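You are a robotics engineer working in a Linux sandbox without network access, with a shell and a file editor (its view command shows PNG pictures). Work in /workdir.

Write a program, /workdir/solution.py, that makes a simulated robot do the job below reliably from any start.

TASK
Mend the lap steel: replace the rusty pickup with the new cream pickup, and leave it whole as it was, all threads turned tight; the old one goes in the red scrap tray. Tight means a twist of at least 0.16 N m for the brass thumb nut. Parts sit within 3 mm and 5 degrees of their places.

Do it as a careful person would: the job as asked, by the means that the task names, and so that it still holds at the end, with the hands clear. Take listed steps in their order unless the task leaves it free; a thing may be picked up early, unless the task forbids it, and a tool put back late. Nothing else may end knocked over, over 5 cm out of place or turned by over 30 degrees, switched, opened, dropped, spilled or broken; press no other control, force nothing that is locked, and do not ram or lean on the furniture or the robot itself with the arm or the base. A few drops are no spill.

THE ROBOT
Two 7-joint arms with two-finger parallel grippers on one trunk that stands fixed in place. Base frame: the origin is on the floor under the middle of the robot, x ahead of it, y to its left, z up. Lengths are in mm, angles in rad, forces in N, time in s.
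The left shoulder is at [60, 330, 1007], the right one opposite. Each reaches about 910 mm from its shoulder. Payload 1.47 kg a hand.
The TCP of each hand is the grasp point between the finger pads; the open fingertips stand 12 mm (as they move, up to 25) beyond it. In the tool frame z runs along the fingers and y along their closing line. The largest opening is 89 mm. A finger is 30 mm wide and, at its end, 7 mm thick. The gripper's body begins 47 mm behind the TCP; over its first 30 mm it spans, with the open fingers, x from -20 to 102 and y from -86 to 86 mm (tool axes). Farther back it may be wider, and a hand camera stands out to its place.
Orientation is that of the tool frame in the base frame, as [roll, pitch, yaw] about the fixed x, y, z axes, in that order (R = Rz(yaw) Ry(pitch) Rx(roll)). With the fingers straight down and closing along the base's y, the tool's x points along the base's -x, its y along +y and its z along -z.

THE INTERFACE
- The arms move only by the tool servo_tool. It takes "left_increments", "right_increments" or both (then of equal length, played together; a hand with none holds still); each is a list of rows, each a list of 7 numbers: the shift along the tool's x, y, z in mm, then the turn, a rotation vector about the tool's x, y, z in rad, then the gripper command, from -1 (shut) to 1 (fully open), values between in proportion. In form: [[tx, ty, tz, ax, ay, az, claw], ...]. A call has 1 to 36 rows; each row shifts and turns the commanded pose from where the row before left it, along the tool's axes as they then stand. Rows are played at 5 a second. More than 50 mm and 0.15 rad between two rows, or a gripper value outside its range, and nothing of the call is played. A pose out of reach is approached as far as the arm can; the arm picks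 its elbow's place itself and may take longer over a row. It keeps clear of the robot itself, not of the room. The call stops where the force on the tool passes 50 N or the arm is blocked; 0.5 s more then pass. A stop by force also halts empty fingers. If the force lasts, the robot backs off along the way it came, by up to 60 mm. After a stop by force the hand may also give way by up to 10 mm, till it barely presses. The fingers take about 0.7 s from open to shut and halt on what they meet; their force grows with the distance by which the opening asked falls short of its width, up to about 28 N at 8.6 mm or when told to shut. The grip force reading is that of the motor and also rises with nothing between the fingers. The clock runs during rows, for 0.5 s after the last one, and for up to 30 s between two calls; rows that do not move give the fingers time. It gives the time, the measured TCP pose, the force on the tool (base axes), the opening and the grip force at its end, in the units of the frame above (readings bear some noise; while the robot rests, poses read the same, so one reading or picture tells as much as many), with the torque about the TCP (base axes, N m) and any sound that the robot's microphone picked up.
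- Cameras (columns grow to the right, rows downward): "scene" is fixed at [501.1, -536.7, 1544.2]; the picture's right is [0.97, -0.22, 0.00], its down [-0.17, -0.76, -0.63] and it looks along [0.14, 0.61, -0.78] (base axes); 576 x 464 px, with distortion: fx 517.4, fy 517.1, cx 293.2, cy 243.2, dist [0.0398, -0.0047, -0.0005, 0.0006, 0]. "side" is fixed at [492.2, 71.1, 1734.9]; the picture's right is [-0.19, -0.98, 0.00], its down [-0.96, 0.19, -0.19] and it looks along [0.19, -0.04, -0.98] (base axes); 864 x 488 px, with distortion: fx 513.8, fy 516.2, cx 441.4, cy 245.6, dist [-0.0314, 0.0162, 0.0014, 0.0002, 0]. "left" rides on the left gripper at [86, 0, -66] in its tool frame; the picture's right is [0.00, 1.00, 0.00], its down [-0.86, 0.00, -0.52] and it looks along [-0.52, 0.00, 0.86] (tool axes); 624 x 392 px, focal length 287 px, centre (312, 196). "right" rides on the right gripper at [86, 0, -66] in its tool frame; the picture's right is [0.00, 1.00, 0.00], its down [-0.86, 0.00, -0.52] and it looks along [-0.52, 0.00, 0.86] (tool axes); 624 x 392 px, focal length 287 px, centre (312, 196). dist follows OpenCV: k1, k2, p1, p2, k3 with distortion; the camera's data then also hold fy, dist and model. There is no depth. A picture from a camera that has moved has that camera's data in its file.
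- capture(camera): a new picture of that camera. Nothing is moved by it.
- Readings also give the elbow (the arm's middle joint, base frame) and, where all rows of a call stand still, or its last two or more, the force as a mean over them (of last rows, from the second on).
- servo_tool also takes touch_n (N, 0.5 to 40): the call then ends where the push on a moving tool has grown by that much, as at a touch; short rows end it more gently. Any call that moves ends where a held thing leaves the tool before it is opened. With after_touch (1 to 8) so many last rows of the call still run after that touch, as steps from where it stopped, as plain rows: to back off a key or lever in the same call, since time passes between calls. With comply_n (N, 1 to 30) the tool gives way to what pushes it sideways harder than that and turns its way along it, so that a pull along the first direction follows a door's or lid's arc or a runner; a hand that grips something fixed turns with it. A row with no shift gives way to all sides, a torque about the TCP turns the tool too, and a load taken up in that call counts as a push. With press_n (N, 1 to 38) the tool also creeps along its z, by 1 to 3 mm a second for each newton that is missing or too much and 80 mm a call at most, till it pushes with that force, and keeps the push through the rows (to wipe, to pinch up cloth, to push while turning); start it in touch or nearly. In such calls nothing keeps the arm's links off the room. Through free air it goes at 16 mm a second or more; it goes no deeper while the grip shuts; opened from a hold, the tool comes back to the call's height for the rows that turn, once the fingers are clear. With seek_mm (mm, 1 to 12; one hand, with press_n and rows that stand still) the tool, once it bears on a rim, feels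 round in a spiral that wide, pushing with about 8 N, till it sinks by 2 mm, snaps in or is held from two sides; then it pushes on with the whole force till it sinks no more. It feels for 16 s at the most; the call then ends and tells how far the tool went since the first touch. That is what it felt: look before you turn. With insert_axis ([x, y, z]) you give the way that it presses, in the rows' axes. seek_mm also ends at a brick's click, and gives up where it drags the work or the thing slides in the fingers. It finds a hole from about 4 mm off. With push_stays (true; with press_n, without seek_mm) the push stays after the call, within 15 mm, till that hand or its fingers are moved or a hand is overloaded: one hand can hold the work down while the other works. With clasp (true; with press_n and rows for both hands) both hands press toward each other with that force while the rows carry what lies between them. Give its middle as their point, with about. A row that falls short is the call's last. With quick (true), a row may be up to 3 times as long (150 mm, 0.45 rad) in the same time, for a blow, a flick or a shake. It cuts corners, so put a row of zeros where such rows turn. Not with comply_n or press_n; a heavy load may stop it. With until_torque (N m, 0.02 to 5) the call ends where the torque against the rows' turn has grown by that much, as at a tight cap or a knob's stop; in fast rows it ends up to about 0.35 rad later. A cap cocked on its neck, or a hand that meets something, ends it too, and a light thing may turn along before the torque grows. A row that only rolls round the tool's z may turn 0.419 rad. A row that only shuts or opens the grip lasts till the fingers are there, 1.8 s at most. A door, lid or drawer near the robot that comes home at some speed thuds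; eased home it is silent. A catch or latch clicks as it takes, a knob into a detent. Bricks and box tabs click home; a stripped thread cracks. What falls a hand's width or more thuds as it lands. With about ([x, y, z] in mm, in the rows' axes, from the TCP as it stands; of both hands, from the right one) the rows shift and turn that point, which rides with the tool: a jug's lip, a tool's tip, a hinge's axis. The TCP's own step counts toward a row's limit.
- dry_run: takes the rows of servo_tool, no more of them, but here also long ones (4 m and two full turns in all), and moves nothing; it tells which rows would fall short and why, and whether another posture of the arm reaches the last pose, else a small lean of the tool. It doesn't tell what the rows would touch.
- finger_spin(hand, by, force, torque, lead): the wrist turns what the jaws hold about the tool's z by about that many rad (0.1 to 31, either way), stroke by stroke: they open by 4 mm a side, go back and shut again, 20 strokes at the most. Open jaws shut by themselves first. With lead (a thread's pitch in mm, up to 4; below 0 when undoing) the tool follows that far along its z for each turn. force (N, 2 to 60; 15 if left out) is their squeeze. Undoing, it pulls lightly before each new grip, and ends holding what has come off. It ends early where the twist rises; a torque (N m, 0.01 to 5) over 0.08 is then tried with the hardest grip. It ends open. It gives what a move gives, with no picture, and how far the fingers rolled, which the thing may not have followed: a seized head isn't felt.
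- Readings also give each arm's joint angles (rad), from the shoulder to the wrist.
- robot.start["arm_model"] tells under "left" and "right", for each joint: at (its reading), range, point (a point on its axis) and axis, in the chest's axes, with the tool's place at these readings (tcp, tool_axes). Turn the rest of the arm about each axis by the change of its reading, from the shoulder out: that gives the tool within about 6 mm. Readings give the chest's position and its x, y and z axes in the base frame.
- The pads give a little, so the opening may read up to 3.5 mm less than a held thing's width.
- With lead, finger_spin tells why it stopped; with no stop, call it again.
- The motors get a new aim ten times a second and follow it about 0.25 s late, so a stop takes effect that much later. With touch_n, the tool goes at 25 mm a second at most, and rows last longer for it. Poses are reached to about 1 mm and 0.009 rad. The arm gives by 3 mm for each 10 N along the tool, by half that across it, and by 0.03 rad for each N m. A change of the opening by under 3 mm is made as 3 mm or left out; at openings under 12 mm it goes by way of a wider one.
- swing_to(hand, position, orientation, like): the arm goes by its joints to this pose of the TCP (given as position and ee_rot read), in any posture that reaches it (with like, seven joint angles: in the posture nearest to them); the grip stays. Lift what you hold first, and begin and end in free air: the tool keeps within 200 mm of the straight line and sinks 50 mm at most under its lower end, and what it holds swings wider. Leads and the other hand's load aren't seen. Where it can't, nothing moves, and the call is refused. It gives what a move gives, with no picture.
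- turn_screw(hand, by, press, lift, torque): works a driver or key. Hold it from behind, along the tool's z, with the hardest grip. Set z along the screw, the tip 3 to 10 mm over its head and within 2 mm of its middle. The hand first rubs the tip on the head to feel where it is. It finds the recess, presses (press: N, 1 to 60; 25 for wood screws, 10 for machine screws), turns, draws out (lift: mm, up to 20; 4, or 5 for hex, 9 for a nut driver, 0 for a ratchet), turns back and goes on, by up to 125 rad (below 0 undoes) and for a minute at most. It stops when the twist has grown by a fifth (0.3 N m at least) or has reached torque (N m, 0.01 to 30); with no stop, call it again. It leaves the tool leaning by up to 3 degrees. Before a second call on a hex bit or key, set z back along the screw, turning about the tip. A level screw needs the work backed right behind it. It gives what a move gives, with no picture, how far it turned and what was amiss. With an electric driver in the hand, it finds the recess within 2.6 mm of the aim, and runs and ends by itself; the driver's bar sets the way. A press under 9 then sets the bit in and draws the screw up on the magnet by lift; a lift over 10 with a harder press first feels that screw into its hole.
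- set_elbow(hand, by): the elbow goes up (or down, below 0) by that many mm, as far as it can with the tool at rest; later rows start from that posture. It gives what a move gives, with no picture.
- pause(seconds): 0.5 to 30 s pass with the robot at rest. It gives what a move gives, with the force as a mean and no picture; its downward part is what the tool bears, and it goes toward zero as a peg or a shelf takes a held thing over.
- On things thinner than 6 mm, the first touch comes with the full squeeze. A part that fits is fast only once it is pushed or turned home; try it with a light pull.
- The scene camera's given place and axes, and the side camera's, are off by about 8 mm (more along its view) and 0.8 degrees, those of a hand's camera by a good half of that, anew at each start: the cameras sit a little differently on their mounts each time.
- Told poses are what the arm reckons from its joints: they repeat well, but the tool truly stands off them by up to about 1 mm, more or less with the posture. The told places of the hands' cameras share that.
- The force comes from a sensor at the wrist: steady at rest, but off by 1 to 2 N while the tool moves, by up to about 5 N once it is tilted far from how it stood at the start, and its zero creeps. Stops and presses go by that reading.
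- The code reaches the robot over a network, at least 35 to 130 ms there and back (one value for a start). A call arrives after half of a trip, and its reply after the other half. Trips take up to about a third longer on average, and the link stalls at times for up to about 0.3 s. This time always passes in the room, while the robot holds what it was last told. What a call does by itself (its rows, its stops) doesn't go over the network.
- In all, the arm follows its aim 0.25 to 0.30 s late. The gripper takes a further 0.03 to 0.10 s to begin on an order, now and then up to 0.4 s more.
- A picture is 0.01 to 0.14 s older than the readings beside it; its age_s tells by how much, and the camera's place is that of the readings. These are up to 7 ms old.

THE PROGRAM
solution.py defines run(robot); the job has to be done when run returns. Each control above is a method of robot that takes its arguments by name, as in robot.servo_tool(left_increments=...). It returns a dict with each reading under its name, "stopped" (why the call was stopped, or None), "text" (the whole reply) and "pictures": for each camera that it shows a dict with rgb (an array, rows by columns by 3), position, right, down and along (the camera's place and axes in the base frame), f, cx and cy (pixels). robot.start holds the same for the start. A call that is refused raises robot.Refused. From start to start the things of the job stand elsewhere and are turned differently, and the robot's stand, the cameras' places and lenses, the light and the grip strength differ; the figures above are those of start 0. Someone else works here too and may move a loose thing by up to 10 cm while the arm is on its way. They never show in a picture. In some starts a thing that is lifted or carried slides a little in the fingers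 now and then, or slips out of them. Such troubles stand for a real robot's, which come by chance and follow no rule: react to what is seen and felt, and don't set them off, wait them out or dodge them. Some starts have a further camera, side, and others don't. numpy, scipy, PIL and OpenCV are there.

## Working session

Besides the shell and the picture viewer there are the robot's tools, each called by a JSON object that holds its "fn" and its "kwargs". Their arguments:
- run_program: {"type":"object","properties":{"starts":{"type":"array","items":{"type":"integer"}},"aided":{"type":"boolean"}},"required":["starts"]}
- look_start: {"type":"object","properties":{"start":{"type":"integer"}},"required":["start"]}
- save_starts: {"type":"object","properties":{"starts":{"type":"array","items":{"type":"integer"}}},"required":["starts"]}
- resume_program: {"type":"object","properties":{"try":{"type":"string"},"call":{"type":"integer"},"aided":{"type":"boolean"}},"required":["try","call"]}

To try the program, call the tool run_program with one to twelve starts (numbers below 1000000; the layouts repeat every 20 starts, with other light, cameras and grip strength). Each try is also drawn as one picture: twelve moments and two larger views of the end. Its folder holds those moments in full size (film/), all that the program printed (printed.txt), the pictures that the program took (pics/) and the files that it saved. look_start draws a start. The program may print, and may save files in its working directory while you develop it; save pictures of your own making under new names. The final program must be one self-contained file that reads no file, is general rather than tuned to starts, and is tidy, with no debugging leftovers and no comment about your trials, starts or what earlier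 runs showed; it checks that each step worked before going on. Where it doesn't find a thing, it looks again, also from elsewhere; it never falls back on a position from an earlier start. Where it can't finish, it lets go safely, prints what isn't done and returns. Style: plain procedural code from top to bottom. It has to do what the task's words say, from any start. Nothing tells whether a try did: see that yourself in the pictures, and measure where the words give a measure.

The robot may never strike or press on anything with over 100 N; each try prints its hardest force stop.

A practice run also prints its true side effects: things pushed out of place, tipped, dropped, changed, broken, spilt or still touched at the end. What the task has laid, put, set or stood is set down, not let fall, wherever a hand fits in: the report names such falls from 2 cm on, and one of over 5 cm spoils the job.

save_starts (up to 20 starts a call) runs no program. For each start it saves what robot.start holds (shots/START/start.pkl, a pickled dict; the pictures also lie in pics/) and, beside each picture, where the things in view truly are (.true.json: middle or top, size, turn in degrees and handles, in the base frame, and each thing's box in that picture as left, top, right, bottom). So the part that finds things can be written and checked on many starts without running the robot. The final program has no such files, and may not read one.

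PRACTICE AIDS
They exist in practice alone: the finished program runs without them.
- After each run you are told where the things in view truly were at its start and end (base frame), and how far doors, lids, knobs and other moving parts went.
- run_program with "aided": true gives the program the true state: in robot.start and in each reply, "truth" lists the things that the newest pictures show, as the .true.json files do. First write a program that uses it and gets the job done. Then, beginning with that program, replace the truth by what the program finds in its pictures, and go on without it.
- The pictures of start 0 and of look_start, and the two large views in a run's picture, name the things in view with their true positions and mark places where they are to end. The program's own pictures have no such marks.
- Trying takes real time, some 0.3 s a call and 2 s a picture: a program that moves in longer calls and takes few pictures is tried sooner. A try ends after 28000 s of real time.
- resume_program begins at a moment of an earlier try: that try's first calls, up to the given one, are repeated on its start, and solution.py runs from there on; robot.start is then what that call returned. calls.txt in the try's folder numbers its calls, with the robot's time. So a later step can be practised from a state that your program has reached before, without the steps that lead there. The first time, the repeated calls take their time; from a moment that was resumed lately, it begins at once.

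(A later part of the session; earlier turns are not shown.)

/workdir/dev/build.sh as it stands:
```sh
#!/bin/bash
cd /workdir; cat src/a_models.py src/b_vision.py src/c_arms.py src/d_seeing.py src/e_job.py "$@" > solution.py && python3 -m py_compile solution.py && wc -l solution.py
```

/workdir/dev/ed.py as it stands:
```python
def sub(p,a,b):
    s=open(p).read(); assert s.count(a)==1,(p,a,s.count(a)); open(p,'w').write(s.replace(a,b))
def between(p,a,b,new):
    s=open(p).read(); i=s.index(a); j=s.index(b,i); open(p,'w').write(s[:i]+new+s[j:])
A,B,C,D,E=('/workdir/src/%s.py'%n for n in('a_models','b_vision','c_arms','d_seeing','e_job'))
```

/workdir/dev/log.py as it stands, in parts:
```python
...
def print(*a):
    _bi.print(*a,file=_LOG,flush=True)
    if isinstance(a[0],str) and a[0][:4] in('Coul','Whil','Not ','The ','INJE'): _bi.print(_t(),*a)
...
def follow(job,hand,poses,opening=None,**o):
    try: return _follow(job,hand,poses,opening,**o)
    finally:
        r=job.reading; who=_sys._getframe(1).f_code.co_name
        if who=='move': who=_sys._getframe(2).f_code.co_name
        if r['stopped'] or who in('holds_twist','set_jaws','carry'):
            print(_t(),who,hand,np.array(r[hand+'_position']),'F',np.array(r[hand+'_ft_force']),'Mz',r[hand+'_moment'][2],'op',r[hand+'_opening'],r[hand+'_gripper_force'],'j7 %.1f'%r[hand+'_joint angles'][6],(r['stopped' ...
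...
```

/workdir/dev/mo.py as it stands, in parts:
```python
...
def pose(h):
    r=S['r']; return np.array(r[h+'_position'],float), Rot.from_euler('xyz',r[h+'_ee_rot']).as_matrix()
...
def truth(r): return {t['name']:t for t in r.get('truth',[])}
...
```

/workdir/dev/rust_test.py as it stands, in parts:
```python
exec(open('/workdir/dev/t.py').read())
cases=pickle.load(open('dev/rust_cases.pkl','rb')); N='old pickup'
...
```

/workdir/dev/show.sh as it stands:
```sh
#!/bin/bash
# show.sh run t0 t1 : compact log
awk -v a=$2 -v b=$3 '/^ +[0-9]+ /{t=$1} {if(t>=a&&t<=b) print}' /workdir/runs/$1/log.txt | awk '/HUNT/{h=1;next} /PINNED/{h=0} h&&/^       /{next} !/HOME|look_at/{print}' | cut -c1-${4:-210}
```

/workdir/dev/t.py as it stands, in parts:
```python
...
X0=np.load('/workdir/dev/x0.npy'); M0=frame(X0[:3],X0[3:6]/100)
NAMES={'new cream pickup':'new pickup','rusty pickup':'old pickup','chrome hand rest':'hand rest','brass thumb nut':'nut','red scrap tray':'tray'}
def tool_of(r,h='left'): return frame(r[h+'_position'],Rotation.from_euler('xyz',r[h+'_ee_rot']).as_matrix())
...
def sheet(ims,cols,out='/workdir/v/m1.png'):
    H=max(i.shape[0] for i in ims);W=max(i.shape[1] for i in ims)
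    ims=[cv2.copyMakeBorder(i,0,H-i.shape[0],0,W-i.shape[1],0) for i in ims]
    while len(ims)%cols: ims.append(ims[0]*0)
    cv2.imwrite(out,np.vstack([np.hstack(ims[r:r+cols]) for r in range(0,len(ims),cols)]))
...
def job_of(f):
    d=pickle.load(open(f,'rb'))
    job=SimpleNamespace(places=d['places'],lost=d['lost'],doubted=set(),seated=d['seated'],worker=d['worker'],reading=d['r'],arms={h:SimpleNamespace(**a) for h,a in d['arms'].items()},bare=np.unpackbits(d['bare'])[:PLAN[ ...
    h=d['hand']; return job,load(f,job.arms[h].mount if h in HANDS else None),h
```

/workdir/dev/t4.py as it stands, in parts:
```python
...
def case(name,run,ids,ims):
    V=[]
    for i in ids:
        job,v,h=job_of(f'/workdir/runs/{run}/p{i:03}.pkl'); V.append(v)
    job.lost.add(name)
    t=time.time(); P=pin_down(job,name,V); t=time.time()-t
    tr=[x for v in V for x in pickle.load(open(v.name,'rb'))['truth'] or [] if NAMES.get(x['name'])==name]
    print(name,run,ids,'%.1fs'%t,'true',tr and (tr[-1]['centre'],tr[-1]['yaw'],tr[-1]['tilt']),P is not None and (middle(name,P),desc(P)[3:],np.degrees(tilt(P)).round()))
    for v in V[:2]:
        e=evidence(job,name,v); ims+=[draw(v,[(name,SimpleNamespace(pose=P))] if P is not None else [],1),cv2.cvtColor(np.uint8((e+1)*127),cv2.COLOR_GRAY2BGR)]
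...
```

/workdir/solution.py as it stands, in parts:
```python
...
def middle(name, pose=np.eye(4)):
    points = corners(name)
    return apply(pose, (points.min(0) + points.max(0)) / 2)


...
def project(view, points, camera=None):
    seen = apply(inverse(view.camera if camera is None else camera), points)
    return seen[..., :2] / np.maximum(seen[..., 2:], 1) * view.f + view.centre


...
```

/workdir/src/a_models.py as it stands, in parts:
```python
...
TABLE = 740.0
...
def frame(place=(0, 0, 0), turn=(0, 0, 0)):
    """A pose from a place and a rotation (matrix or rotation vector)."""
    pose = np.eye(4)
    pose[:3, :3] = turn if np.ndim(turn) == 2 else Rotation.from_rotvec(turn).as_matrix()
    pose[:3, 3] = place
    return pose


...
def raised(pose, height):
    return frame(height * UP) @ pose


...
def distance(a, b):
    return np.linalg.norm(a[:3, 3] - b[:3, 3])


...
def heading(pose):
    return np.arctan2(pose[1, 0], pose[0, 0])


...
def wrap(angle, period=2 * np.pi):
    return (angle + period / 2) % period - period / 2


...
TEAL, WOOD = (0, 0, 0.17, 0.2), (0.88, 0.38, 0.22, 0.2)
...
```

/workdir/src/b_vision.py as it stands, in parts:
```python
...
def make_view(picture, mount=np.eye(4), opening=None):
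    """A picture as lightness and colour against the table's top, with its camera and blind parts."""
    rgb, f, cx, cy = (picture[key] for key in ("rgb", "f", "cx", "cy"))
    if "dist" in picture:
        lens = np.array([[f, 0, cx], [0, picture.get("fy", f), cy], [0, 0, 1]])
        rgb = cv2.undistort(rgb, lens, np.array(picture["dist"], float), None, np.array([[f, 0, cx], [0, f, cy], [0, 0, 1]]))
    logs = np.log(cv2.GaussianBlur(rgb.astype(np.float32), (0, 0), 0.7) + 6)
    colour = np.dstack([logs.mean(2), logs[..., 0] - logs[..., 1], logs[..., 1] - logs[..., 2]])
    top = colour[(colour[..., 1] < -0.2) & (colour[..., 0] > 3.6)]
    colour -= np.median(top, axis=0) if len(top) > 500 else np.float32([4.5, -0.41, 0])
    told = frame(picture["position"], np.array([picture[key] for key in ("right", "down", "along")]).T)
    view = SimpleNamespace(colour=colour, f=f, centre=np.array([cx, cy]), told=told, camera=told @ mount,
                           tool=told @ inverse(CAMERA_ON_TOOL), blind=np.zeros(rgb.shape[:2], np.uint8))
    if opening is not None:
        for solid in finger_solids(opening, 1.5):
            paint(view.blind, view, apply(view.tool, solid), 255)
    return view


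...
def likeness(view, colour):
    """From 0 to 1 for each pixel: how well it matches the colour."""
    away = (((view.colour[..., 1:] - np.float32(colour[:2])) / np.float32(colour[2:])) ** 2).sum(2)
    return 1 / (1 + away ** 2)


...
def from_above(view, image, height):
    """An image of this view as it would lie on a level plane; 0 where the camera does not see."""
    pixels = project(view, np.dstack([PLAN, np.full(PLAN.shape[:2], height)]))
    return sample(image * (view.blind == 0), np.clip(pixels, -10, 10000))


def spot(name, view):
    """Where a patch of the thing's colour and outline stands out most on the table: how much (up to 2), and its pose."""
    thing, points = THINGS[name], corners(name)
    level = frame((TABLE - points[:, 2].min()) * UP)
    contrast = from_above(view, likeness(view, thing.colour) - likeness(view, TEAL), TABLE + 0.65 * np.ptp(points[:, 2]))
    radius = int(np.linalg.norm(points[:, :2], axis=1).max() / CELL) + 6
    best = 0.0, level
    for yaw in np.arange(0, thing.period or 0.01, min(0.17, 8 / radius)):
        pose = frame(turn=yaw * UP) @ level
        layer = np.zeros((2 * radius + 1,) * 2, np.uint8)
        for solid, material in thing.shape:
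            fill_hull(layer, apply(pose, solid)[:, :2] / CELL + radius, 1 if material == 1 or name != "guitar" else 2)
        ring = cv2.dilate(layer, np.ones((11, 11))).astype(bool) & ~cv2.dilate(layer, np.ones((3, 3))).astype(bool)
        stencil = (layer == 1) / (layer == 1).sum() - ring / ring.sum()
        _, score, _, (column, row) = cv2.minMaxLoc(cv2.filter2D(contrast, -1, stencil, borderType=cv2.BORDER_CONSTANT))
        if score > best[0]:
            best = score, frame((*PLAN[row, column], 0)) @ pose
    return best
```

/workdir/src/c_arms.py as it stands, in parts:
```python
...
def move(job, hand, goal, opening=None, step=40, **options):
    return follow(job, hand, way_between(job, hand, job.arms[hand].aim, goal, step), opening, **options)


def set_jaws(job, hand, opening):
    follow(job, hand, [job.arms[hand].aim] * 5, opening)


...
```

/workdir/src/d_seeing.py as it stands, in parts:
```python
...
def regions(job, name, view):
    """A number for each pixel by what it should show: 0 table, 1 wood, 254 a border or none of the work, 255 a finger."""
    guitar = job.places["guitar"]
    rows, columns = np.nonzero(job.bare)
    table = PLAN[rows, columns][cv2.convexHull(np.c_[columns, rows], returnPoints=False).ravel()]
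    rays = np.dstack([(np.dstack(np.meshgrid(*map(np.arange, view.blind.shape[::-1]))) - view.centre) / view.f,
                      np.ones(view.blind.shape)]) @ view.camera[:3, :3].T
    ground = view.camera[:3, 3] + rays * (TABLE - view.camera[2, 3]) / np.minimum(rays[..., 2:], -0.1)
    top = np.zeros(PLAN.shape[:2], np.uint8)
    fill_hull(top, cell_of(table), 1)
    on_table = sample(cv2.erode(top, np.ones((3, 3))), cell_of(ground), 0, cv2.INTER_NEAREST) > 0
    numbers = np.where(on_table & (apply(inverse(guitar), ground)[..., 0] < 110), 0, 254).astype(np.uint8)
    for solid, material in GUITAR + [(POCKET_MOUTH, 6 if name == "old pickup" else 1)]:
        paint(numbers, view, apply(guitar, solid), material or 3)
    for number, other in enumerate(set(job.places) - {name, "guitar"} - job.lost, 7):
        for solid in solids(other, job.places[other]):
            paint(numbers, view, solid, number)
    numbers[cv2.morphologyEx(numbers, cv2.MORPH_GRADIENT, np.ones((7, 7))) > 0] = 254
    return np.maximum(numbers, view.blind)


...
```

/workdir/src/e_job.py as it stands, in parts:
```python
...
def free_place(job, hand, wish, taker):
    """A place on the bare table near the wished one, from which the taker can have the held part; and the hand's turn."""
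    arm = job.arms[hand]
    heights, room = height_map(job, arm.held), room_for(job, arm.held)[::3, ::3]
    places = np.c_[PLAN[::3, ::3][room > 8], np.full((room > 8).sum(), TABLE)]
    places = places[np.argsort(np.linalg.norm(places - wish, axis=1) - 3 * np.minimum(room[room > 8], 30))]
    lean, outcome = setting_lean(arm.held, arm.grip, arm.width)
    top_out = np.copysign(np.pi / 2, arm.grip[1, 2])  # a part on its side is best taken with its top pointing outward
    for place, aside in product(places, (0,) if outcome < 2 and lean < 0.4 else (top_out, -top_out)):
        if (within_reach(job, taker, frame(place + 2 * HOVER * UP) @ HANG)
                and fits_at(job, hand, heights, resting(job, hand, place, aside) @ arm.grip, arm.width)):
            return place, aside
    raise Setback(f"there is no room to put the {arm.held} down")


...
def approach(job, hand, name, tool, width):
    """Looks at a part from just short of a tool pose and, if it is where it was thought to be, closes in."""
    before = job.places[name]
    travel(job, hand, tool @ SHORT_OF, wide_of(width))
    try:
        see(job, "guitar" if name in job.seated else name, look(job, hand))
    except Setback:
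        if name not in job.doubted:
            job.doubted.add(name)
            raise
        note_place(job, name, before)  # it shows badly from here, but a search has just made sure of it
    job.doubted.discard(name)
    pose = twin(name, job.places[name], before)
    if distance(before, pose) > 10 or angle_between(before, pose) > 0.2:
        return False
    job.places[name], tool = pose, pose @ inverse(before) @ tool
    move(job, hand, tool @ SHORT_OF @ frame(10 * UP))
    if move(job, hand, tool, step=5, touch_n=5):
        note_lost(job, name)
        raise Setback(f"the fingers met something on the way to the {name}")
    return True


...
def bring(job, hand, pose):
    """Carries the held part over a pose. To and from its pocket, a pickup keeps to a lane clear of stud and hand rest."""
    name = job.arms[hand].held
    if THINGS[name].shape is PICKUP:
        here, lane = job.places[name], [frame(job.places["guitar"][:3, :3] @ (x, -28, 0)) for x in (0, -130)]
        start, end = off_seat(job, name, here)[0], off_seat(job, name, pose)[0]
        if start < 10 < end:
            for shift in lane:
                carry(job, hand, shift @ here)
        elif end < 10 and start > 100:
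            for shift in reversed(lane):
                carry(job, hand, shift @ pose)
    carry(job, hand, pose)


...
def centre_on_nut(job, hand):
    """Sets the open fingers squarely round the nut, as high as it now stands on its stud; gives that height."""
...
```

```bash
cd /workdir && cat > dev/x1.py <<'EOF'
def probe(job):
    hand='left'; centre_on_nut(job,hand)
    for k in range(8):
        set_jaws(job,hand,0); a=job.arms[hand].aim; f0=job.reading['left_ft_force']
        s=move(job,hand,raised(a,6),step=1,touch_n=5)
        r=job.reading; print('The',f0,r['left_position'],r['left_ft_force'],r['left_moment'],r['left_opening'],r['stopped'])
        move(job,hand,raised(a,-2),step=1,touch_n=3); set_jaws(job,hand,41); centre_on_nut(job,hand)
        move(job,hand,job.arms[hand].aim@frame((0,(k%3-1)*0.7,0),(0,0,-0.3)))
STEPS=(('probe',probe),)
def go_home(job,hand): pass
EOF
dev/build.sh dev/log.py dev/_resume.py dev/x1.py
```

```text
1547 solution.py
```

{"fn": "resume_program", "kwargs": {"try": "029_start67", "call": 44, "aided": true}}

```text
start 67: the program ran to its end; ended at 369 s after 60 calls; force stops 0; side effects: none; picture: runs/031_start67/film.png
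truly, at the start (base frame, mm): new cream pickup middle [550.0, -34.0, 751.0], turned 178.0 degrees; chrome hand rest middle [735.0, 200.0, 794.0], turned -90.0 degrees; brass thumb nut middle [671.0, 200.0, 803.0], turned -90.0 degrees; rusty pickup middle [735.0, 200.0, 783.0], turned -90.0 degrees; scrap top [595.0, -200.0, 744.0], turned -90.0 degrees; red scrap tray middle [595.0, -200.0, 755.0], turned -90.0 degrees; lap steel guitar middle [735.0, -82.0, 768.0], turned -90.0 degrees
truly, at the end (base frame, mm): new cream pickup middle [550.0, -34.0, 751.0], turned 178.0 degrees; chrome hand rest middle [735.0, 198.0, 794.0], turned -90.0 degrees; brass thumb nut middle [671.0, 198.0, 809.0], turned -117.0 degrees; rusty pickup middle [735.0, 198.0, 783.0], turned -90.0 degrees; scrap top [595.0, -200.0, 744.0], turned -90.0 degrees; lap steel guitar middle [735.0, -84.0, 768.0], turned -90.0 degrees; leaflet middle [980.0, 216.0, 873.0], turned -80.0 degrees; red scrap tray middle [595.0, -200.0, 755.0], turned -90.0 degrees
  369 The lap steel is mended.
```

```bash
cd /workdir && grep "^The\|fit nut" runs/031_start67/log.txt | cut -c1-320
```

```text
       fit nut [670.8 199.3 790.4   0.1  -0.    0. ] moved 0.3 sup 0.88 merit 65 marks -1.00 col 0.82 | true [670.0, 199.0, 790.0] -117.0 0
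The [0.3, 0.3, -0.1] [670.8, 199.0, 846.6] [0.3, 0.2, -0.7] [-0.03, 0.04, -0.01] 23.5 None
       fit nut [670.7 199.  790.3   0.1   0.1   0. ] moved 0.4 sup 0.91 merit 70 marks -1.00 col 0.83 | true [670.0, 199.0, 790.0] -117.0 0
The [0.8, 2.2, 0.6] [669.6, 199.2, 840.0] [-0.1, 1.2, 0.4] [0.07, 0.03, 0.01] 23.5 stopped in row 5 (left hand): the force on the tool changed by as much as was asked; the commanded pose now lies on the row's line, as far along as the tool got
       fit nut [670.  198.7 789.9  -0.    0.    0.1] moved 0.6 sup 0.93 merit 76 marks -1.00 col 0.86 | true [670.0, 199.0, 790.0] -118.0 0
The [0.1, 2.3, 0.4] [670.0, 197.9, 839.8] [0.5, -0.1, 0.5] [-0.03, -0.03, -0.01] 24.1 stopped in row 5 (left hand): the force on the tool changed by as much as was asked; the commanded pose now lies on the row's line, as far along as the tool got
       fit nut [670.5 198.2 789.7  -0.1  -0.2   0.2] moved 0.3 sup 0.98 merit 82 marks -1.00 col 0.86 | true [670.0, 198.0, 790.0] -119.0 0
The [0.0, 0.1, -0.1] [670.2, 199.2, 845.7] [0.0, -0.1, -0.7] [0.01, 0.01, -0.02] 24.1 None
       fit nut [670.5 198.3 789.4  -0.2  -0.2   0.2] moved 0.2 sup 0.96 merit 79 marks -1.00 col 0.87 | true [670.0, 198.0, 790.0] -119.0 0
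The [-1.8, 1.9, 0.9] [670.2, 198.4, 840.1] [0.0, -0.4, -0.1] [-0.01, 0.03, -0.01] 23.5 stopped in row 5 (left hand): the force on the tool changed by as much as was asked; the commanded pose now lies on the row's line, as far along as the tool got
       fit nut [670.5 197.9 789.7  -0.3  -0.4   0.2] moved 0.6 sup 0.90 merit 68 marks -1.00 col 0.88 | true [670.0, 198.0, 790.0] -116.0 0
The [0.3, 0.1, 0.0] [670.6, 197.3, 845.3] [0.1, -0.1, -0.7] [0.01, 0.02, -0.01] 24.1 None
       fit nut [670.9 197.9 789.9  -0.2  -0.5   0.2] moved 1.5 sup 0.89 merit 68 marks -1.00 col 0.87 | true [670.0, 198.0, 790.0] -118.0 0
The [-1.4, 1.0, 0.1] [670.3, 198.3, 839.8] [0.7, -0.3, -0.2] [-0.02, 0.04, 0.0] 24.1 stopped in row 5 (left hand): the force on the tool changed by as much as was asked; the commanded pose now lies on the row's line, as far along as the tool got
       fit nut [670.8 198.  789.8  -0.1  -0.3   0. ] moved 0.5 sup 0.92 merit 72 marks -1.00 col 0.85 | true [671.0, 198.0, 790.0] -118.0 0
The [-0.1, 0.0, -0.2] [671.0, 197.3, 845.3] [0.2, 0.0, -1.0] [0.0, 0.04, -0.01] 24.1 None
       fit nut [671.4 198.4 789.5  -0.1  -0.1  -0. ] moved 0.4 sup 0.93 merit 74 marks -1.00 col 0.84 | true [671.0, 198.0, 790.0] -117.0 0
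The lap steel is mended.
```

```bash
cd /workdir && cat > dev/x1.py <<'EOF'
def probe(job):
    hand='left'; centre_on_nut(job,hand)
    for k in range(14):
        move(job,hand,job.arms[hand].aim@frame((0,(k%2*2-1)*0.8,0),(0,0,-0.15)))
        idle=np.array(job.reading['left_ft_force'])
        if k%4<2:
            follow(job,hand,[job.arms[hand].aim]*8,0,comply_n=1); f0=job.reading['left_ft_force']
        else:
            set_jaws(job,hand,0); f0=[job.reading['left_ft_force']]
            for _ in range(3):
                push=(job.reading['left_ft_force']-idle)*(1,1,0)
                if np.linalg.norm(push)<0.5: break
                follow(job,hand,[frame(0.2*push)@job.arms[hand].aim]*3); f0.append(job.reading['left_ft_force'])
        a=job.arms[hand].aim
        s=move(job,hand,raised(a,6),step=1,touch_n=5)
        r=job.reading; print('The','AB'[k%4>1],idle,f0,r['left_position'],r['left_ft_force'],s)
        move(job,hand,raised(a,-2),step=1,touch_n=3); set_jaws(job,hand,41); centre_on_nut(job,hand)
STEPS=(('probe',probe),)
def go_home(job,hand): pass
EOF
dev/build.sh dev/log.py dev/_resume.py dev/x1.py
```

```text
1556 solution.py
```

{"fn": "resume_program", "kwargs": {"try": "029_start67", "call": 44, "aided": true}}

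```text
start 67: the program ran to its end; ended at 362 s after 65 calls; force stops 0; side effects: none; picture: runs/032_start67/film.png
truly, at the start (base frame, mm): new cream pickup middle [550.0, -34.0, 751.0], turned 178.0 degrees; chrome hand rest middle [735.0, 200.0, 794.0], turned -90.0 degrees; brass thumb nut middle [671.0, 200.0, 803.0], turned -90.0 degrees; rusty pickup middle [735.0, 200.0, 783.0], turned -90.0 degrees; scrap top [595.0, -200.0, 744.0], turned -90.0 degrees; red scrap tray middle [595.0, -200.0, 755.0], turned -90.0 degrees; lap steel guitar middle [735.0, -82.0, 768.0], turned -90.0 degrees
truly, at the end (base frame, mm): new cream pickup middle [550.0, -34.0, 751.0], turned 178.0 degrees; chrome hand rest middle [733.0, 199.0, 794.0], turned -90.0 degrees; brass thumb nut middle [669.0, 199.0, 809.0], turned -119.0 degrees; rusty pickup middle [733.0, 199.0, 783.0], turned -90.0 degrees; scrap top [595.0, -200.0, 744.0], turned -90.0 degrees; lap steel guitar middle [734.0, -83.0, 768.0], turned -90.0 degrees; leaflet middle [980.0, 216.0, 873.0], turned -80.0 degrees; red scrap tray middle [595.0, -200.0, 755.0], turned -90.0 degrees
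  358 Could not yet probe: the left arm did not get there (it fell short).
  360 Could not yet probe: the left arm did not get there (it fell short).
  362 Could not yet probe: the left arm did not get there (it fell short).
  362 Not done: probe.
```

```bash
cd /workdir && grep "^The" runs/032_start67/log.txt | cut -c1-320
```

```text
The A [ 0.4 -0.1  0.1] [0.6, 0.9, 0.4] [671.1, 198.5, 840.6] [0.8, -0.1, 0.0] True
The A [ 0.2 -0.1  0. ] [1.0, -0.7, 1.4] [671.1, 199.9, 846.2] [0.2, -0.1, -0.6] False
The B [0.3 0.1 0. ] [[0.0, 1.2, -0.2], [0.2, 1.6, -0.1], [0.2, 1.8, -0.3], [2.7, 0.8, -0.2]] [669.9, 199.5, 839.8] [-0.1, 1.0, 0.0] True
The B [-0.1 -0.1  0.2] [[0.0, -1.8, 0.4], [-0.1, -2.3, 0.3], [0.0, -1.2, 0.1], [-0.2, -0.7, -0.1]] [670.1, 199.3, 839.6] [0.2, 0.2, -0.1] True
The A [0.1 0.1 0.1] [0.4, 1.1, 0.4] [669.3, 198.3, 845.3] [0.1, 0.0, -0.4] False
The A [-0.1 -0.1  0.1] [0.1, -0.2, 0.3] [670.6, 199.5, 838.9] [0.3, 0.1, 0.0] True
The B [ 0.3  0.1 -0.2] [[0.2, -0.3, 0.2]] [670.1, 198.7, 845.4] [0.2, -0.2, -0.8] False
```

```bash
cd /workdir && cat > dev/x1.py <<'EOF'
def probe(job):
    hand='left'; centre_on_nut(job,hand); a0=heading(job.arms[hand].aim)
    for k in range(20):
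        a=job.arms[hand].aim
        move(job,hand,a@frame((0,(k%2*2-1)*0.6,0),(0,0,wrap(heading(a)-a0)-0.3)))
        set_jaws(job,hand,0); f0=job.reading['left_ft_force']; a=job.arms[hand].aim; out=[]
        for n in range(4):
            b=raised(job.arms[hand].aim,6)
            s=move(job,hand,b@frame(turn=(0,0,-0.7*(k%4>1))),step=1,touch_n=5); out.append((job.reading['left_position'][2],job.reading['left_ft_force'][2]))
            if not s: break
        print('The','AB'[k%4>1],f0,out,s)
        move(job,hand,raised(job.arms[hand].aim,a[2,3]-job.arms[hand].aim[2,3]-2),step=1,touch_n=3); set_jaws(job,hand,41); centre_on_nut(job,hand)
STEPS=(('probe',probe),)
def go_home(job,hand): pass
EOF
dev/build.sh dev/log.py dev/_resume.py dev/x1.py
```

```text
1551 solution.py
```

{"fn": "resume_program", "kwargs": {"try": "029_start67", "call": 44, "aided": true}}

```text
start 67: the program ran to its end; ended at 614 s after 198 calls; force stops 0; side effects: none; picture: runs/033_start67/film.png
truly, at the start (base frame, mm): new cream pickup middle [550.0, -34.0, 751.0], turned 178.0 degrees; chrome hand rest middle [735.0, 200.0, 794.0], turned -90.0 degrees; brass thumb nut middle [671.0, 200.0, 803.0], turned -90.0 degrees; rusty pickup middle [735.0, 200.0, 783.0], turned -90.0 degrees; scrap top [595.0, -200.0, 744.0], turned -90.0 degrees; red scrap tray middle [595.0, -200.0, 755.0], turned -90.0 degrees; lap steel guitar middle [735.0, -82.0, 768.0], turned -90.0 degrees
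truly, at the end (base frame, mm): new cream pickup middle [550.0, -34.0, 751.0], turned 178.0 degrees; chrome hand rest middle [733.0, 197.0, 794.0], turned -90.0 degrees; brass thumb nut middle [669.0, 197.0, 805.0], turned 57.0 degrees; rusty pickup middle [733.0, 197.0, 783.0], turned -90.0 degrees; scrap top [595.0, -200.0, 744.0], turned -90.0 degrees; lap steel guitar middle [734.0, -84.0, 768.0], turned -90.0 degrees; leaflet middle [980.0, 216.0, 873.0], turned -80.0 degrees; red scrap tray middle [595.0, -200.0, 755.0], turned -90.0 degrees
  614 The lap steel is mended.
```

```bash
cd /workdir && grep "^The" runs/033_start67/log.txt | cut -c1-320
```

```text
The A [0.2, 0.9, -0.1] [(840.9, 0.1), (847.3, -0.6)] False
The A [-2.2, 0.9, -0.2] [(845.7, -0.6)] False
The B [1.2, 2.2, 0.0] [(839.7, 0.0), (839.7, 0.0), (839.8, 0.0), (839.8, 0.1)] True
The B [0.8, 0.8, 0.1] [(838.9, -0.2), (838.9, -0.2), (839.0, -0.2), (839.0, 0.0)] True
The A [0.9, 2.4, 0.3] [(838.6, -0.2), (838.6, -0.2), (838.6, -0.1), (838.6, -0.2)] True
The A [0.0, -0.5, 0.0] [(838.6, 0.1), (838.6, 0.1), (838.6, 0.1), (838.6, 0.1)] True
The B [0.8, 2.2, 0.4] [(838.2, 0.2), (838.2, -0.1), (838.3, -0.4), (838.3, -0.2)] True
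The B [0.1, 0.4, 0.3] [(838.3, -0.2), (838.3, 0.1), (838.4, 0.0), (838.4, 0.0)] True
The A [0.8, 1.2, 0.3] [(838.6, -0.1), (838.6, -0.1), (838.6, -0.2), (838.6, -0.2)] True
The A [0.5, -0.2, -0.1] [(838.4, -0.1), (838.4, -0.1), (838.4, -0.1), (838.4, -0.2)] True
The B [0.9, 2.0, -0.3] [(837.8, -0.1), (837.8, -0.3), (837.9, -0.3), (837.9, 0.0)] True
The B [0.8, 1.1, 0.3] [(837.9, -0.1), (838.0, -0.2), (838.0, 0.0), (837.9, -0.3)] True
The A [0.8, 1.7, 0.5] [(838.0, -0.1), (838.0, 0.0), (838.0, -0.1), (838.0, 0.1)] True
The A [-2.6, 0.2, -0.1] [(836.2, -0.1), (836.2, 0.0), (836.5, -0.2), (836.5, 0.0)] True
The B [1.0, 2.1, 0.0] [(836.7, -0.1), (836.8, -0.3), (836.8, -0.1), (836.8, 0.0)] True
The B [0.5, 0.4, 0.0] [(837.0, -0.2), (837.1, 0.1), (837.1, -0.1), (837.2, -0.4)] True
The A [0.9, 1.9, 0.2] [(836.9, 0.0), (836.9, -0.1), (836.9, 0.0), (836.9, 0.0)] True
The A [0.0, -0.5, -0.2] [(837.0, -0.2), (837.0, -0.2), (837.0, -0.3), (837.0, -0.1)] True
The B [1.0, 2.0, 0.1] [(835.9, 0.0), (836.0, 0.0), (836.0, 0.0), (836.1, -0.1)] True
The B [0.5, 0.0, -0.2] [(835.9, -0.1), (835.9, 0.1), (836.0, 0.2), (836.0, -0.2)] True
The lap steel is mended.
```

```bash
cd /workdir && cat > /tmp/e.py <<'EOF'
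exec(open('/workdir/dev/ed.py').read())
sub(E,"    if move(job, hand, tool, step=5, touch_n=5):\n","    if move(job, hand, tool, step=5, touch_n=5) and distance(job.arms[hand].aim, tool) > 2.5:\n")
EOF
python3 /tmp/e.py; dev/show.sh 029_start71 290 430 200 | grep -v "fit guitar"; awk 'length>120{print FILENAME": "FNR": "length}' src/*.py
```

```text
  297 SPIN {'by': -5.0, 'lead': -1} [ 670.8   99.6  844.4 -179.6   -0.   155.1] -3.491 op 23.7 it has come off its thread and is still held
  304 carry left [578.  188.7 830.2] F [ 0.2  0.1 -0.4] Mz -0.01 op 23.7 27.9 j7 0.0  
  304 LOOK 15 left put_on_table
       fit nut [577.9 188.6 781.1   0.    0.5 -14.8] moved 0.6 sup 0.97 merit 59 marks -1.00 col 0.88 | true [579.0, 189.0, 781.0] 108.0 0
       fit nut [577.3 188.8 780.4   0.    0.5 -14.8] moved 1.4 sup 0.97 merit 58 marks -1.00 col 0.89 | true [579.0, 189.0, 781.0] 108.0 0
  307 lower left [578.4 189.2 803. ] F [ 0.5 -0.1  0.4] Mz 0.0 op 0.0 18.6 j7 0.0 stopped in row 7 (left hand): the held thing left the tool; the commanded pose is now the measured one 
Could not yet take the nut off: the nut slipped from the fingers.
  309 set_jaws left [578.7 189.1 802.7] F [ 0.1 -0.1  0.1] Mz 0.0 op 41.3 0.0 j7 0.0  
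  325 PINNED nut (array([586. , 255.5, 759.1]), np.float64(180.0)) ([586.0, 256.0, 759.0], 180)
  325 ANYGRIP nut [ 586.   255.4  777.7 -180.     0.3  -78.3] left [ 585.9  267.9  769.7 -180.    17.2   90.5] 24 0.6s
  338 LOOK 19 left approach
       fit nut [ 585.7  252.9  777.6 -180.     0.3  -78.2] moved 2.5 sup 0.92 merit 69 marks -1.00 col 0.63 | true [586.0, 256.0, 740.0] -130.0 180
  343 set_jaws left [585.9 265.5 769.2] F [ 0.3 -0.1  0.2] Mz -0.02 op 24.0 28.0 j7 1.2  
  351 carry left [589.  210.7 815.2] F [ 0.6 -0.1  0.2] Mz -0.11 op 0.0 20.8 j7 -1.6 stopped in row 28 (left hand): the held thing left the tool; the commanded pose is now the measured one 
Could not yet take the nut off: the nut slipped from the fingers.
  353 set_jaws left [588.9 210.7 815.2] F [0.7 0.1 0.3] Mz -0.12 op 41.3 0.0 j7 -1.6  
  367 PINNED nut (array([557.2, 247.6, 751.5]), np.float64(84.0)) ([557.0, 249.0, 751.0], 84)
  367 ANYGRIP nut [557.6 229.2 749.7 -84.4  -0.    1. ] left [556.9 265.3 769.7 180.   17.2  91. ] 24 0.3s
  381 LOOK 23 left approach
       fit nut [556.9 228.  749.6 -84.4  -0.   -0.6] moved 1.4 sup 0.75 merit 33 marks -1.00 col 0.51 | true [557.0, 249.0, 735.0] -29.0 84
  386 set_jaws left [557.7 264.2 769.6] F [ 0.5 -0.3  0.2] Mz -0.02 op 23.7 27.9 j7 1.2  
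  395 carry left [591.1 195.7 820.1] F [ 0.5  0.  -0.5] Mz -0.12 op 23.7 28.2 j7 -2.2  
  395 LOOK 24 left put_on_table
       fit nut [586.6 178.8 781.5  -0.1   0.1 164. ] moved 1.5 sup 0.95 merit 37 marks -1.00 col 0.56 | true [587.0, 180.0, 782.0] 85.0 1
       fit nut [586.4 177.6 775.3  -3.6   0.5 164. ] moved 7.5 sup 0.91 merit 35 marks -1.00 col 0.56 | true [587.0, 180.0, 782.0] 85.0 1
  401 lower left [591.7 196.  777.6] F [ 0.3 -0.1  0.8] Mz -0.13 op 23.7 27.7 j7 -2.3 stopped in row 13 (left hand): the force on the tool changed 
  401 LOWER nut gap -1.5 aside [-0.1 -0.2]
  403 set_jaws left [591.7 196.  777.6] F [ 0.6 -0.1  0.3] Mz -0.12 op 41.6 0.0 j7 -2.3  
  404 LOOK 25 left release
       fit nut [587.1 178.2 738.5  -0.1   0.1 164.1] moved 1.6 sup 0.95 merit 58 marks -1.00 col 0.80 | true [588.0, 181.0, 740.0] 85.0 0
  404 STEP take the hand rest off
  404 SQUARE left hand rest [  0.    0.   35.8 180.  -11.5   0. ]
  404 SQUARE right hand rest None
  412 LOOK 26 left approach
  417 set_jaws left [734.   99.  817.5] F [ 0.6  0.1 -0.4] Mz 0.0 op 35.5 27.6 j7 0.4  
  421 carry left [733.3  15.7 826.4] F [ 0.6  0.1 -0.8] Mz 0.0 op 35.5 27.4 j7 0.5  
  421 LOOK 27 left put_into
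       fit hand rest [733.2  15.  791.1  -0.   -0.2  -0.6] moved 0.5 sup 0.94 merit 174 marks 0.83 col 0.90 | true [734.0, 16.0, 791.0] -90.0 0
       fit hand rest [733.2  15.1 791.2   0.   -0.2  -0.6] moved 0.6 sup 0.95 merit 177 marks 0.83 col 0.90 | true [734.0, 16.0, 791.0] -90.0 0
  424 lower left [734.5  15.1 817.6] F [0.8 0.2 0.2] Mz 0.0 op 35.5 27.9 j7 0.5 stopped in row 10 (left hand): the force on the tool changed 
  424 LOWER hand rest gap 0.5 aside [ 0.3 -0.5]
  426 set_jaws left [734.5  15.1 817.6] F [ 0.3 -0.1 -0.3] Mz 0.0 op 52.8 0.0 j7 0.5  
  427 LOOK 28 left release
       fit hand rest [734.9  14.6 781.7   0.1  -0.   -0.6] moved 0.9 sup 0.89 merit 193 marks 1.00 col 0.96 | true [736.0, 15.0, 782.0] -90.0 0
  427 STEP put the old pickup in the tray
  427 SQUARE right old pickup None
  427 SQUARE left old pickup None
  427 ANYGRIP old pickup [734.6  99.4 771.6  -0.2   0.1  -0.5] left [714.6  99.6 808.3 179.8   0.   -0.5] 24 0.2s
src/b_vision.py: 26: 125
src/b_vision.py: 206: 121
src/b_vision.py: 209: 121
src/d_seeing.py: 139: 122
src/e_job.py: 99: 122
src/e_job.py: 178: 122
```

```bash
cd /workdir && cat > /tmp/e.py <<'EOF'
exec(open('/workdir/dev/ed.py').read())
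sub(B,'''        rgb = cv2.undistort(rgb, lens, np.array(picture["dist"], float), None, np.array([[f, 0, cx], [0, f, cy], [0, 0, 1]]))
''','''        ideal = np.array([[f, 0, cx], [0, f, cy], [0, 0, 1]])
        rgb = cv2.undistort(rgb, lens, np.array(picture["dist"], float), None, ideal)
''')
sub(B,'"""Where a patch of the thing\'s colour and outline stands out most on the table: how much (up to 2), and its pose."""','"""Where the thing\'s colour and outline stand out most on the table: how much (up to 2), and the pose."""')
sub(B,'''    contrast = from_above(view, likeness(view, thing.colour) - likeness(view, TEAL), TABLE + 0.65 * np.ptp(points[:, 2]))
''','''    height = TABLE + 0.65 * np.ptp(points[:, 2])
    contrast = from_above(view, likeness(view, thing.colour) - likeness(view, TEAL), height)
''')
sub(D,'"""A number for each pixel by what it should show: 0 table, 1 wood, 254 a border or none of the work, 255 a finger."""','"""A number for each pixel by what it should show: 0 table, 1 wood, 254 a border or the room, 255 a finger."""')
sub(E,'"""A place on the bare table near the wished one, from which the taker can have the held part; and the hand\'s turn."""','"""A bare place near the wished one, from which the taker can have the held part; and the hand\'s turn there."""')
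sub(E,'"""Carries the held part over a pose. To and from its pocket, a pickup keeps to a lane clear of stud and hand rest."""','"""Carries the held part over a pose. Near its pocket, a pickup keeps to a lane clear of stud and hand rest."""')
EOF
python3 /tmp/e.py; awk 'length>120{print FILENAME": "FNR": "length}' src/*.py; dev/build.sh
```

```text
1455 solution.py
```

{"fn": "run_program", "kwargs": {"starts": [172,173,174,175,176,177,178,179]}}

```text
start 172: the program ran to its end; ended at 624 s after 173 calls; force stops 0; side effects: none; picture: runs/034_start172/film.png
truly, at the start (base frame, mm): new cream pickup middle [586.0, -32.0, 751.0], turned -11.0 degrees; chrome hand rest middle [735.0, 200.0, 794.0], turned -90.0 degrees; brass thumb nut middle [671.0, 200.0, 803.0], turned -90.0 degrees; rusty pickup middle [735.0, 200.0, 783.0], turned -90.0 degrees; scrap top [595.0, -200.0, 744.0], turned -90.0 degrees; red scrap tray middle [595.0, -200.0, 755.0], turned -90.0 degrees
truly, at the end (base frame, mm): new cream pickup middle [736.0, 200.0, 783.0], turned 90.0 degrees; chrome hand rest middle [736.0, 200.0, 794.0], turned -90.0 degrees; brass thumb nut middle [672.0, 200.0, 803.0], turned -116.0 degrees; rusty pickup middle [595.0, -198.0, 755.0], turned 0.0 degrees; scrap top [595.0, -200.0, 744.0], turned -90.0 degrees; red scrap tray middle [595.0, -200.0, 755.0], turned -90.0 degrees
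The lap steel is mended.

start 173: the program ran to its end; ended at 615 s after 165 calls; force stops 0; side effects: none; picture: runs/034_start173/film.png
truly, at the start (base frame, mm): new cream pickup middle [564.0, 176.0, 751.0], turned -26.0 degrees; chrome hand rest middle [735.0, 300.0, 794.0], turned -90.0 degrees; brass thumb nut middle [671.0, 300.0, 803.0], turned -90.0 degrees; rusty pickup middle [735.0, 300.0, 783.0], turned -90.0 degrees; scrap top [595.0, -100.0, 744.0], turned -90.0 degrees; red scrap tray middle [595.0, -100.0, 755.0], turned -90.0 degrees
truly, at the end (base frame, mm): new cream pickup middle [735.0, 300.0, 783.0], turned -90.0 degrees; chrome hand rest middle [735.0, 299.0, 794.0], turned -90.0 degrees; brass thumb nut middle [671.0, 300.0, 803.0], turned 68.0 degrees; rusty pickup middle [596.0, -103.0, 755.0], turned -180.0 degrees; scrap top [595.0, -100.0, 744.0], turned -90.0 degrees
The lap steel is mended.

start 174: the program ran to its end; ended at 604 s after 157 calls; force stops 0; side effects: none; picture: runs/034_start174/film.png
truly, at the start (base frame, mm): new cream pickup middle [553.0, 16.0, 751.0], turned 156.0 degrees; chrome hand rest middle [735.0, 250.0, 794.0], turned -90.0 degrees; brass thumb nut middle [671.0, 250.0, 803.0], turned -90.0 degrees; rusty pickup middle [735.0, 250.0, 783.0], turned -90.0 degrees; scrap top [595.0, -150.0, 744.0], turned -90.0 degrees; red scrap tray middle [595.0, -150.0, 755.0], turned -90.0 degrees; lap steel guitar middle [735.0, -31.0, 768.0], turned -90.0 degrees
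truly, at the end (base frame, mm): new cream pickup middle [735.0, 251.0, 783.0], turned -90.0 degrees; chrome hand rest middle [735.0, 251.0, 794.0], turned -90.0 degrees; brass thumb nut middle [671.0, 251.0, 803.0], turned -138.0 degrees; rusty pickup middle [596.0, -154.0, 755.0], turned 180.0 degrees; scrap top [595.0, -150.0, 744.0], turned -90.0 degrees; red scrap tray middle [595.0, -150.0, 755.0], turned -90.0 degrees
The lap steel is mended.

start 175: the program ran to its end; ended at 600 s after 174 calls; force stops 0; side effects: none; picture: runs/034_start175/film.png
truly, at the start (base frame, mm): new cream pickup middle [558.0, 62.0, 751.0], turned 145.0 degrees; chrome hand rest middle [735.0, 200.0, 794.0], turned -90.0 degrees; brass thumb nut middle [671.0, 200.0, 803.0], turned -90.0 degrees; rusty pickup middle [735.0, 200.0, 783.0], turned -90.0 degrees; scrap top [595.0, -200.0, 744.0], turned -90.0 degrees; red scrap tray middle [595.0, -200.0, 755.0], turned -90.0 degrees
truly, at the end (base frame, mm): new cream pickup middle [735.0, 200.0, 783.0], turned 90.0 degrees; chrome hand rest middle [735.0, 200.0, 794.0], turned -90.0 degrees; brass thumb nut middle [671.0, 200.0, 803.0], turned -117.0 degrees; rusty pickup middle [596.0, -199.0, 755.0], turned 0.0 degrees; scrap top [595.0, -200.0, 744.0], turned -90.0 degrees; red scrap tray middle [595.0, -200.0, 755.0], turned -90.0 degrees
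The lap steel is mended.

start 176: the program ran to its end; ended at 691 s after 184 calls; force stops 0; side effects: none; picture: runs/034_start176/film.png
truly, at the start (base frame, mm): new cream pickup middle [566.0, 144.0, 751.0], turned 122.0 degrees; chrome hand rest middle [735.0, 200.0, 794.0], turned -90.0 degrees; brass thumb nut middle [671.0, 200.0, 803.0], turned -90.0 degrees; rusty pickup middle [735.0, 200.0, 783.0], turned -90.0 degrees; scrap top [595.0, -200.0, 744.0], turned -90.0 degrees; red scrap tray middle [595.0, -200.0, 755.0], turned -90.0 degrees
truly, at the end (base frame, mm): new cream pickup middle [734.0, 199.0, 783.0], turned 90.0 degrees; chrome hand rest middle [734.0, 199.0, 794.0], turned -90.0 degrees; brass thumb nut middle [670.0, 200.0, 803.0], turned 100.0 degrees; rusty pickup middle [595.0, -197.0, 755.0], turned 0.0 degrees; scrap top [595.0, -200.0, 744.0], turned -90.0 degrees; red scrap tray middle [595.0, -200.0, 755.0], turned -90.0 degrees
The lap steel is mended.

start 177: the program ran to its end; ended at 610 s after 172 calls; force stops 0; side effects: none; picture: runs/034_start177/film.png
truly, at the start (base frame, mm): new cream pickup middle [537.0, 239.0, 751.0], turned -11.0 degrees; chrome hand rest middle [735.0, 250.0, 794.0], turned -90.0 degrees; brass thumb nut middle [671.0, 250.0, 803.0], turned -90.0 degrees; rusty pickup middle [735.0, 250.0, 783.0], turned -90.0 degrees; scrap top [595.0, -150.0, 744.0], turned -90.0 degrees; red scrap tray middle [595.0, -150.0, 755.0], turned -90.0 degrees; lap steel guitar middle [735.0, -31.0, 768.0], turned -90.0 degrees
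truly, at the end (base frame, mm): new cream pickup middle [735.0, 249.0, 783.0], turned -90.0 degrees; chrome hand rest middle [735.0, 249.0, 794.0], turned -90.0 degrees; brass thumb nut middle [671.0, 250.0, 803.0], turned -110.0 degrees; rusty pickup middle [595.0, -153.0, 755.0], turned -180.0 degrees; scrap top [595.0, -150.0, 744.0], turned -90.0 degrees; red scrap tray middle [595.0, -150.0, 755.0], turned -90.0 degrees
Could not yet screw the nut tight: the nut slipped from the fingers.
The lap steel is mended.

start 178: the program ran to its end; ended at 651 s after 175 calls; force stops 0; side effects: none; picture: runs/034_start178/film.png
truly, at the start (base frame, mm): new cream pickup middle [586.0, -62.0, 751.0], turned 150.0 degrees; chrome hand rest middle [735.0, 100.0, 794.0], turned -90.0 degrees; brass thumb nut middle [671.0, 100.0, 803.0], turned -90.0 degrees; rusty pickup middle [735.0, 100.0, 783.0], turned -90.0 degrees; scrap top [595.0, -300.0, 744.0], turned -90.0 degrees; red scrap tray middle [595.0, -300.0, 755.0], turned -90.0 degrees; lap steel guitar middle [735.0, -182.0, 768.0], turned -90.0 degrees
truly, at the end (base frame, mm): new cream pickup middle [735.0, 100.0, 783.0], turned -90.0 degrees; chrome hand rest middle [736.0, 100.0, 794.0], turned -90.0 degrees; brass thumb nut middle [671.0, 100.0, 803.0], turned -120.0 degrees; rusty pickup middle [594.0, -300.0, 755.0], turned 0.0 degrees; scrap top [595.0, -300.0, 744.0], turned -90.0 degrees; red scrap tray middle [595.0, -300.0, 755.0], turned -90.0 degrees
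The lap steel is mended.

start 179: the program ran to its end; ended at 643 s after 190 calls; force stops 0; side effects: none; picture: runs/034_start179/film.png
truly, at the start (base frame, mm): new cream pickup middle [612.0, 109.0, 751.0], turned 177.0 degrees; chrome hand rest middle [735.0, 200.0, 794.0], turned -90.0 degrees; brass thumb nut middle [671.0, 200.0, 803.0], turned -90.0 degrees; rusty pickup middle [735.0, 200.0, 783.0], turned -90.0 degrees; scrap top [595.0, -200.0, 744.0], turned -90.0 degrees; red scrap tray middle [595.0, -200.0, 755.0], turned -90.0 degrees
truly, at the end (base frame, mm): new cream pickup middle [735.0, 200.0, 783.0], turned 90.0 degrees; chrome hand rest middle [735.0, 200.0, 794.0], turned -90.0 degrees; brass thumb nut middle [671.0, 200.0, 803.0], turned -115.0 degrees; rusty pickup middle [596.0, -198.0, 755.0], turned 0.0 degrees; scrap top [595.0, -200.0, 744.0], turned -90.0 degrees; red scrap tray middle [595.0, -200.0, 755.0], turned -90.0 degrees
The lap steel is mended.
```

```bash
cd /workdir && mkdir -p good && cp solution.py good/v1.py && cp -r src good/src_v1 && cat > dev/t6.py <<'EOF'
exec(open('/workdir/dev/t.py').read())
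ims=[]
for run in ('029_start60','029_start61','029_start62','029_start64'):
    L=open(f'runs/{run}/log.txt').read().split('\n'); k=[i for i,l in enumerate(L) if 'STEP fit the new' in l][0]
    ids=[int(l.split()[2]) for l in L[k:] if ' LOOK ' in l and ('approach' in l or 'release' in l or 'put_into' in l)][:3]
    for i in ids:
        job,v,h=job_of(f'runs/{run}/p{i:03}.pkl'); T=v.truth.get('new pickup')
        c=project(v,middle('new pickup',T)).astype(int); im=cv2.resize(v.rgb[max(0,c[1]-90):c[1]+90,c[0]-80:c[0]+80,::-1],None,fx=2,fy=2,interpolation=cv2.INTER_CUBIC)
        cv2.putText(im,'%.0f'%np.degrees(wrap(heading(T)-heading(v.tool))),(5,20),0,.6,(0,255,255),2); ims.append(im)
sheet(ims,6)
EOF
python3 dev/t6.py
```

```text
(no output)
```

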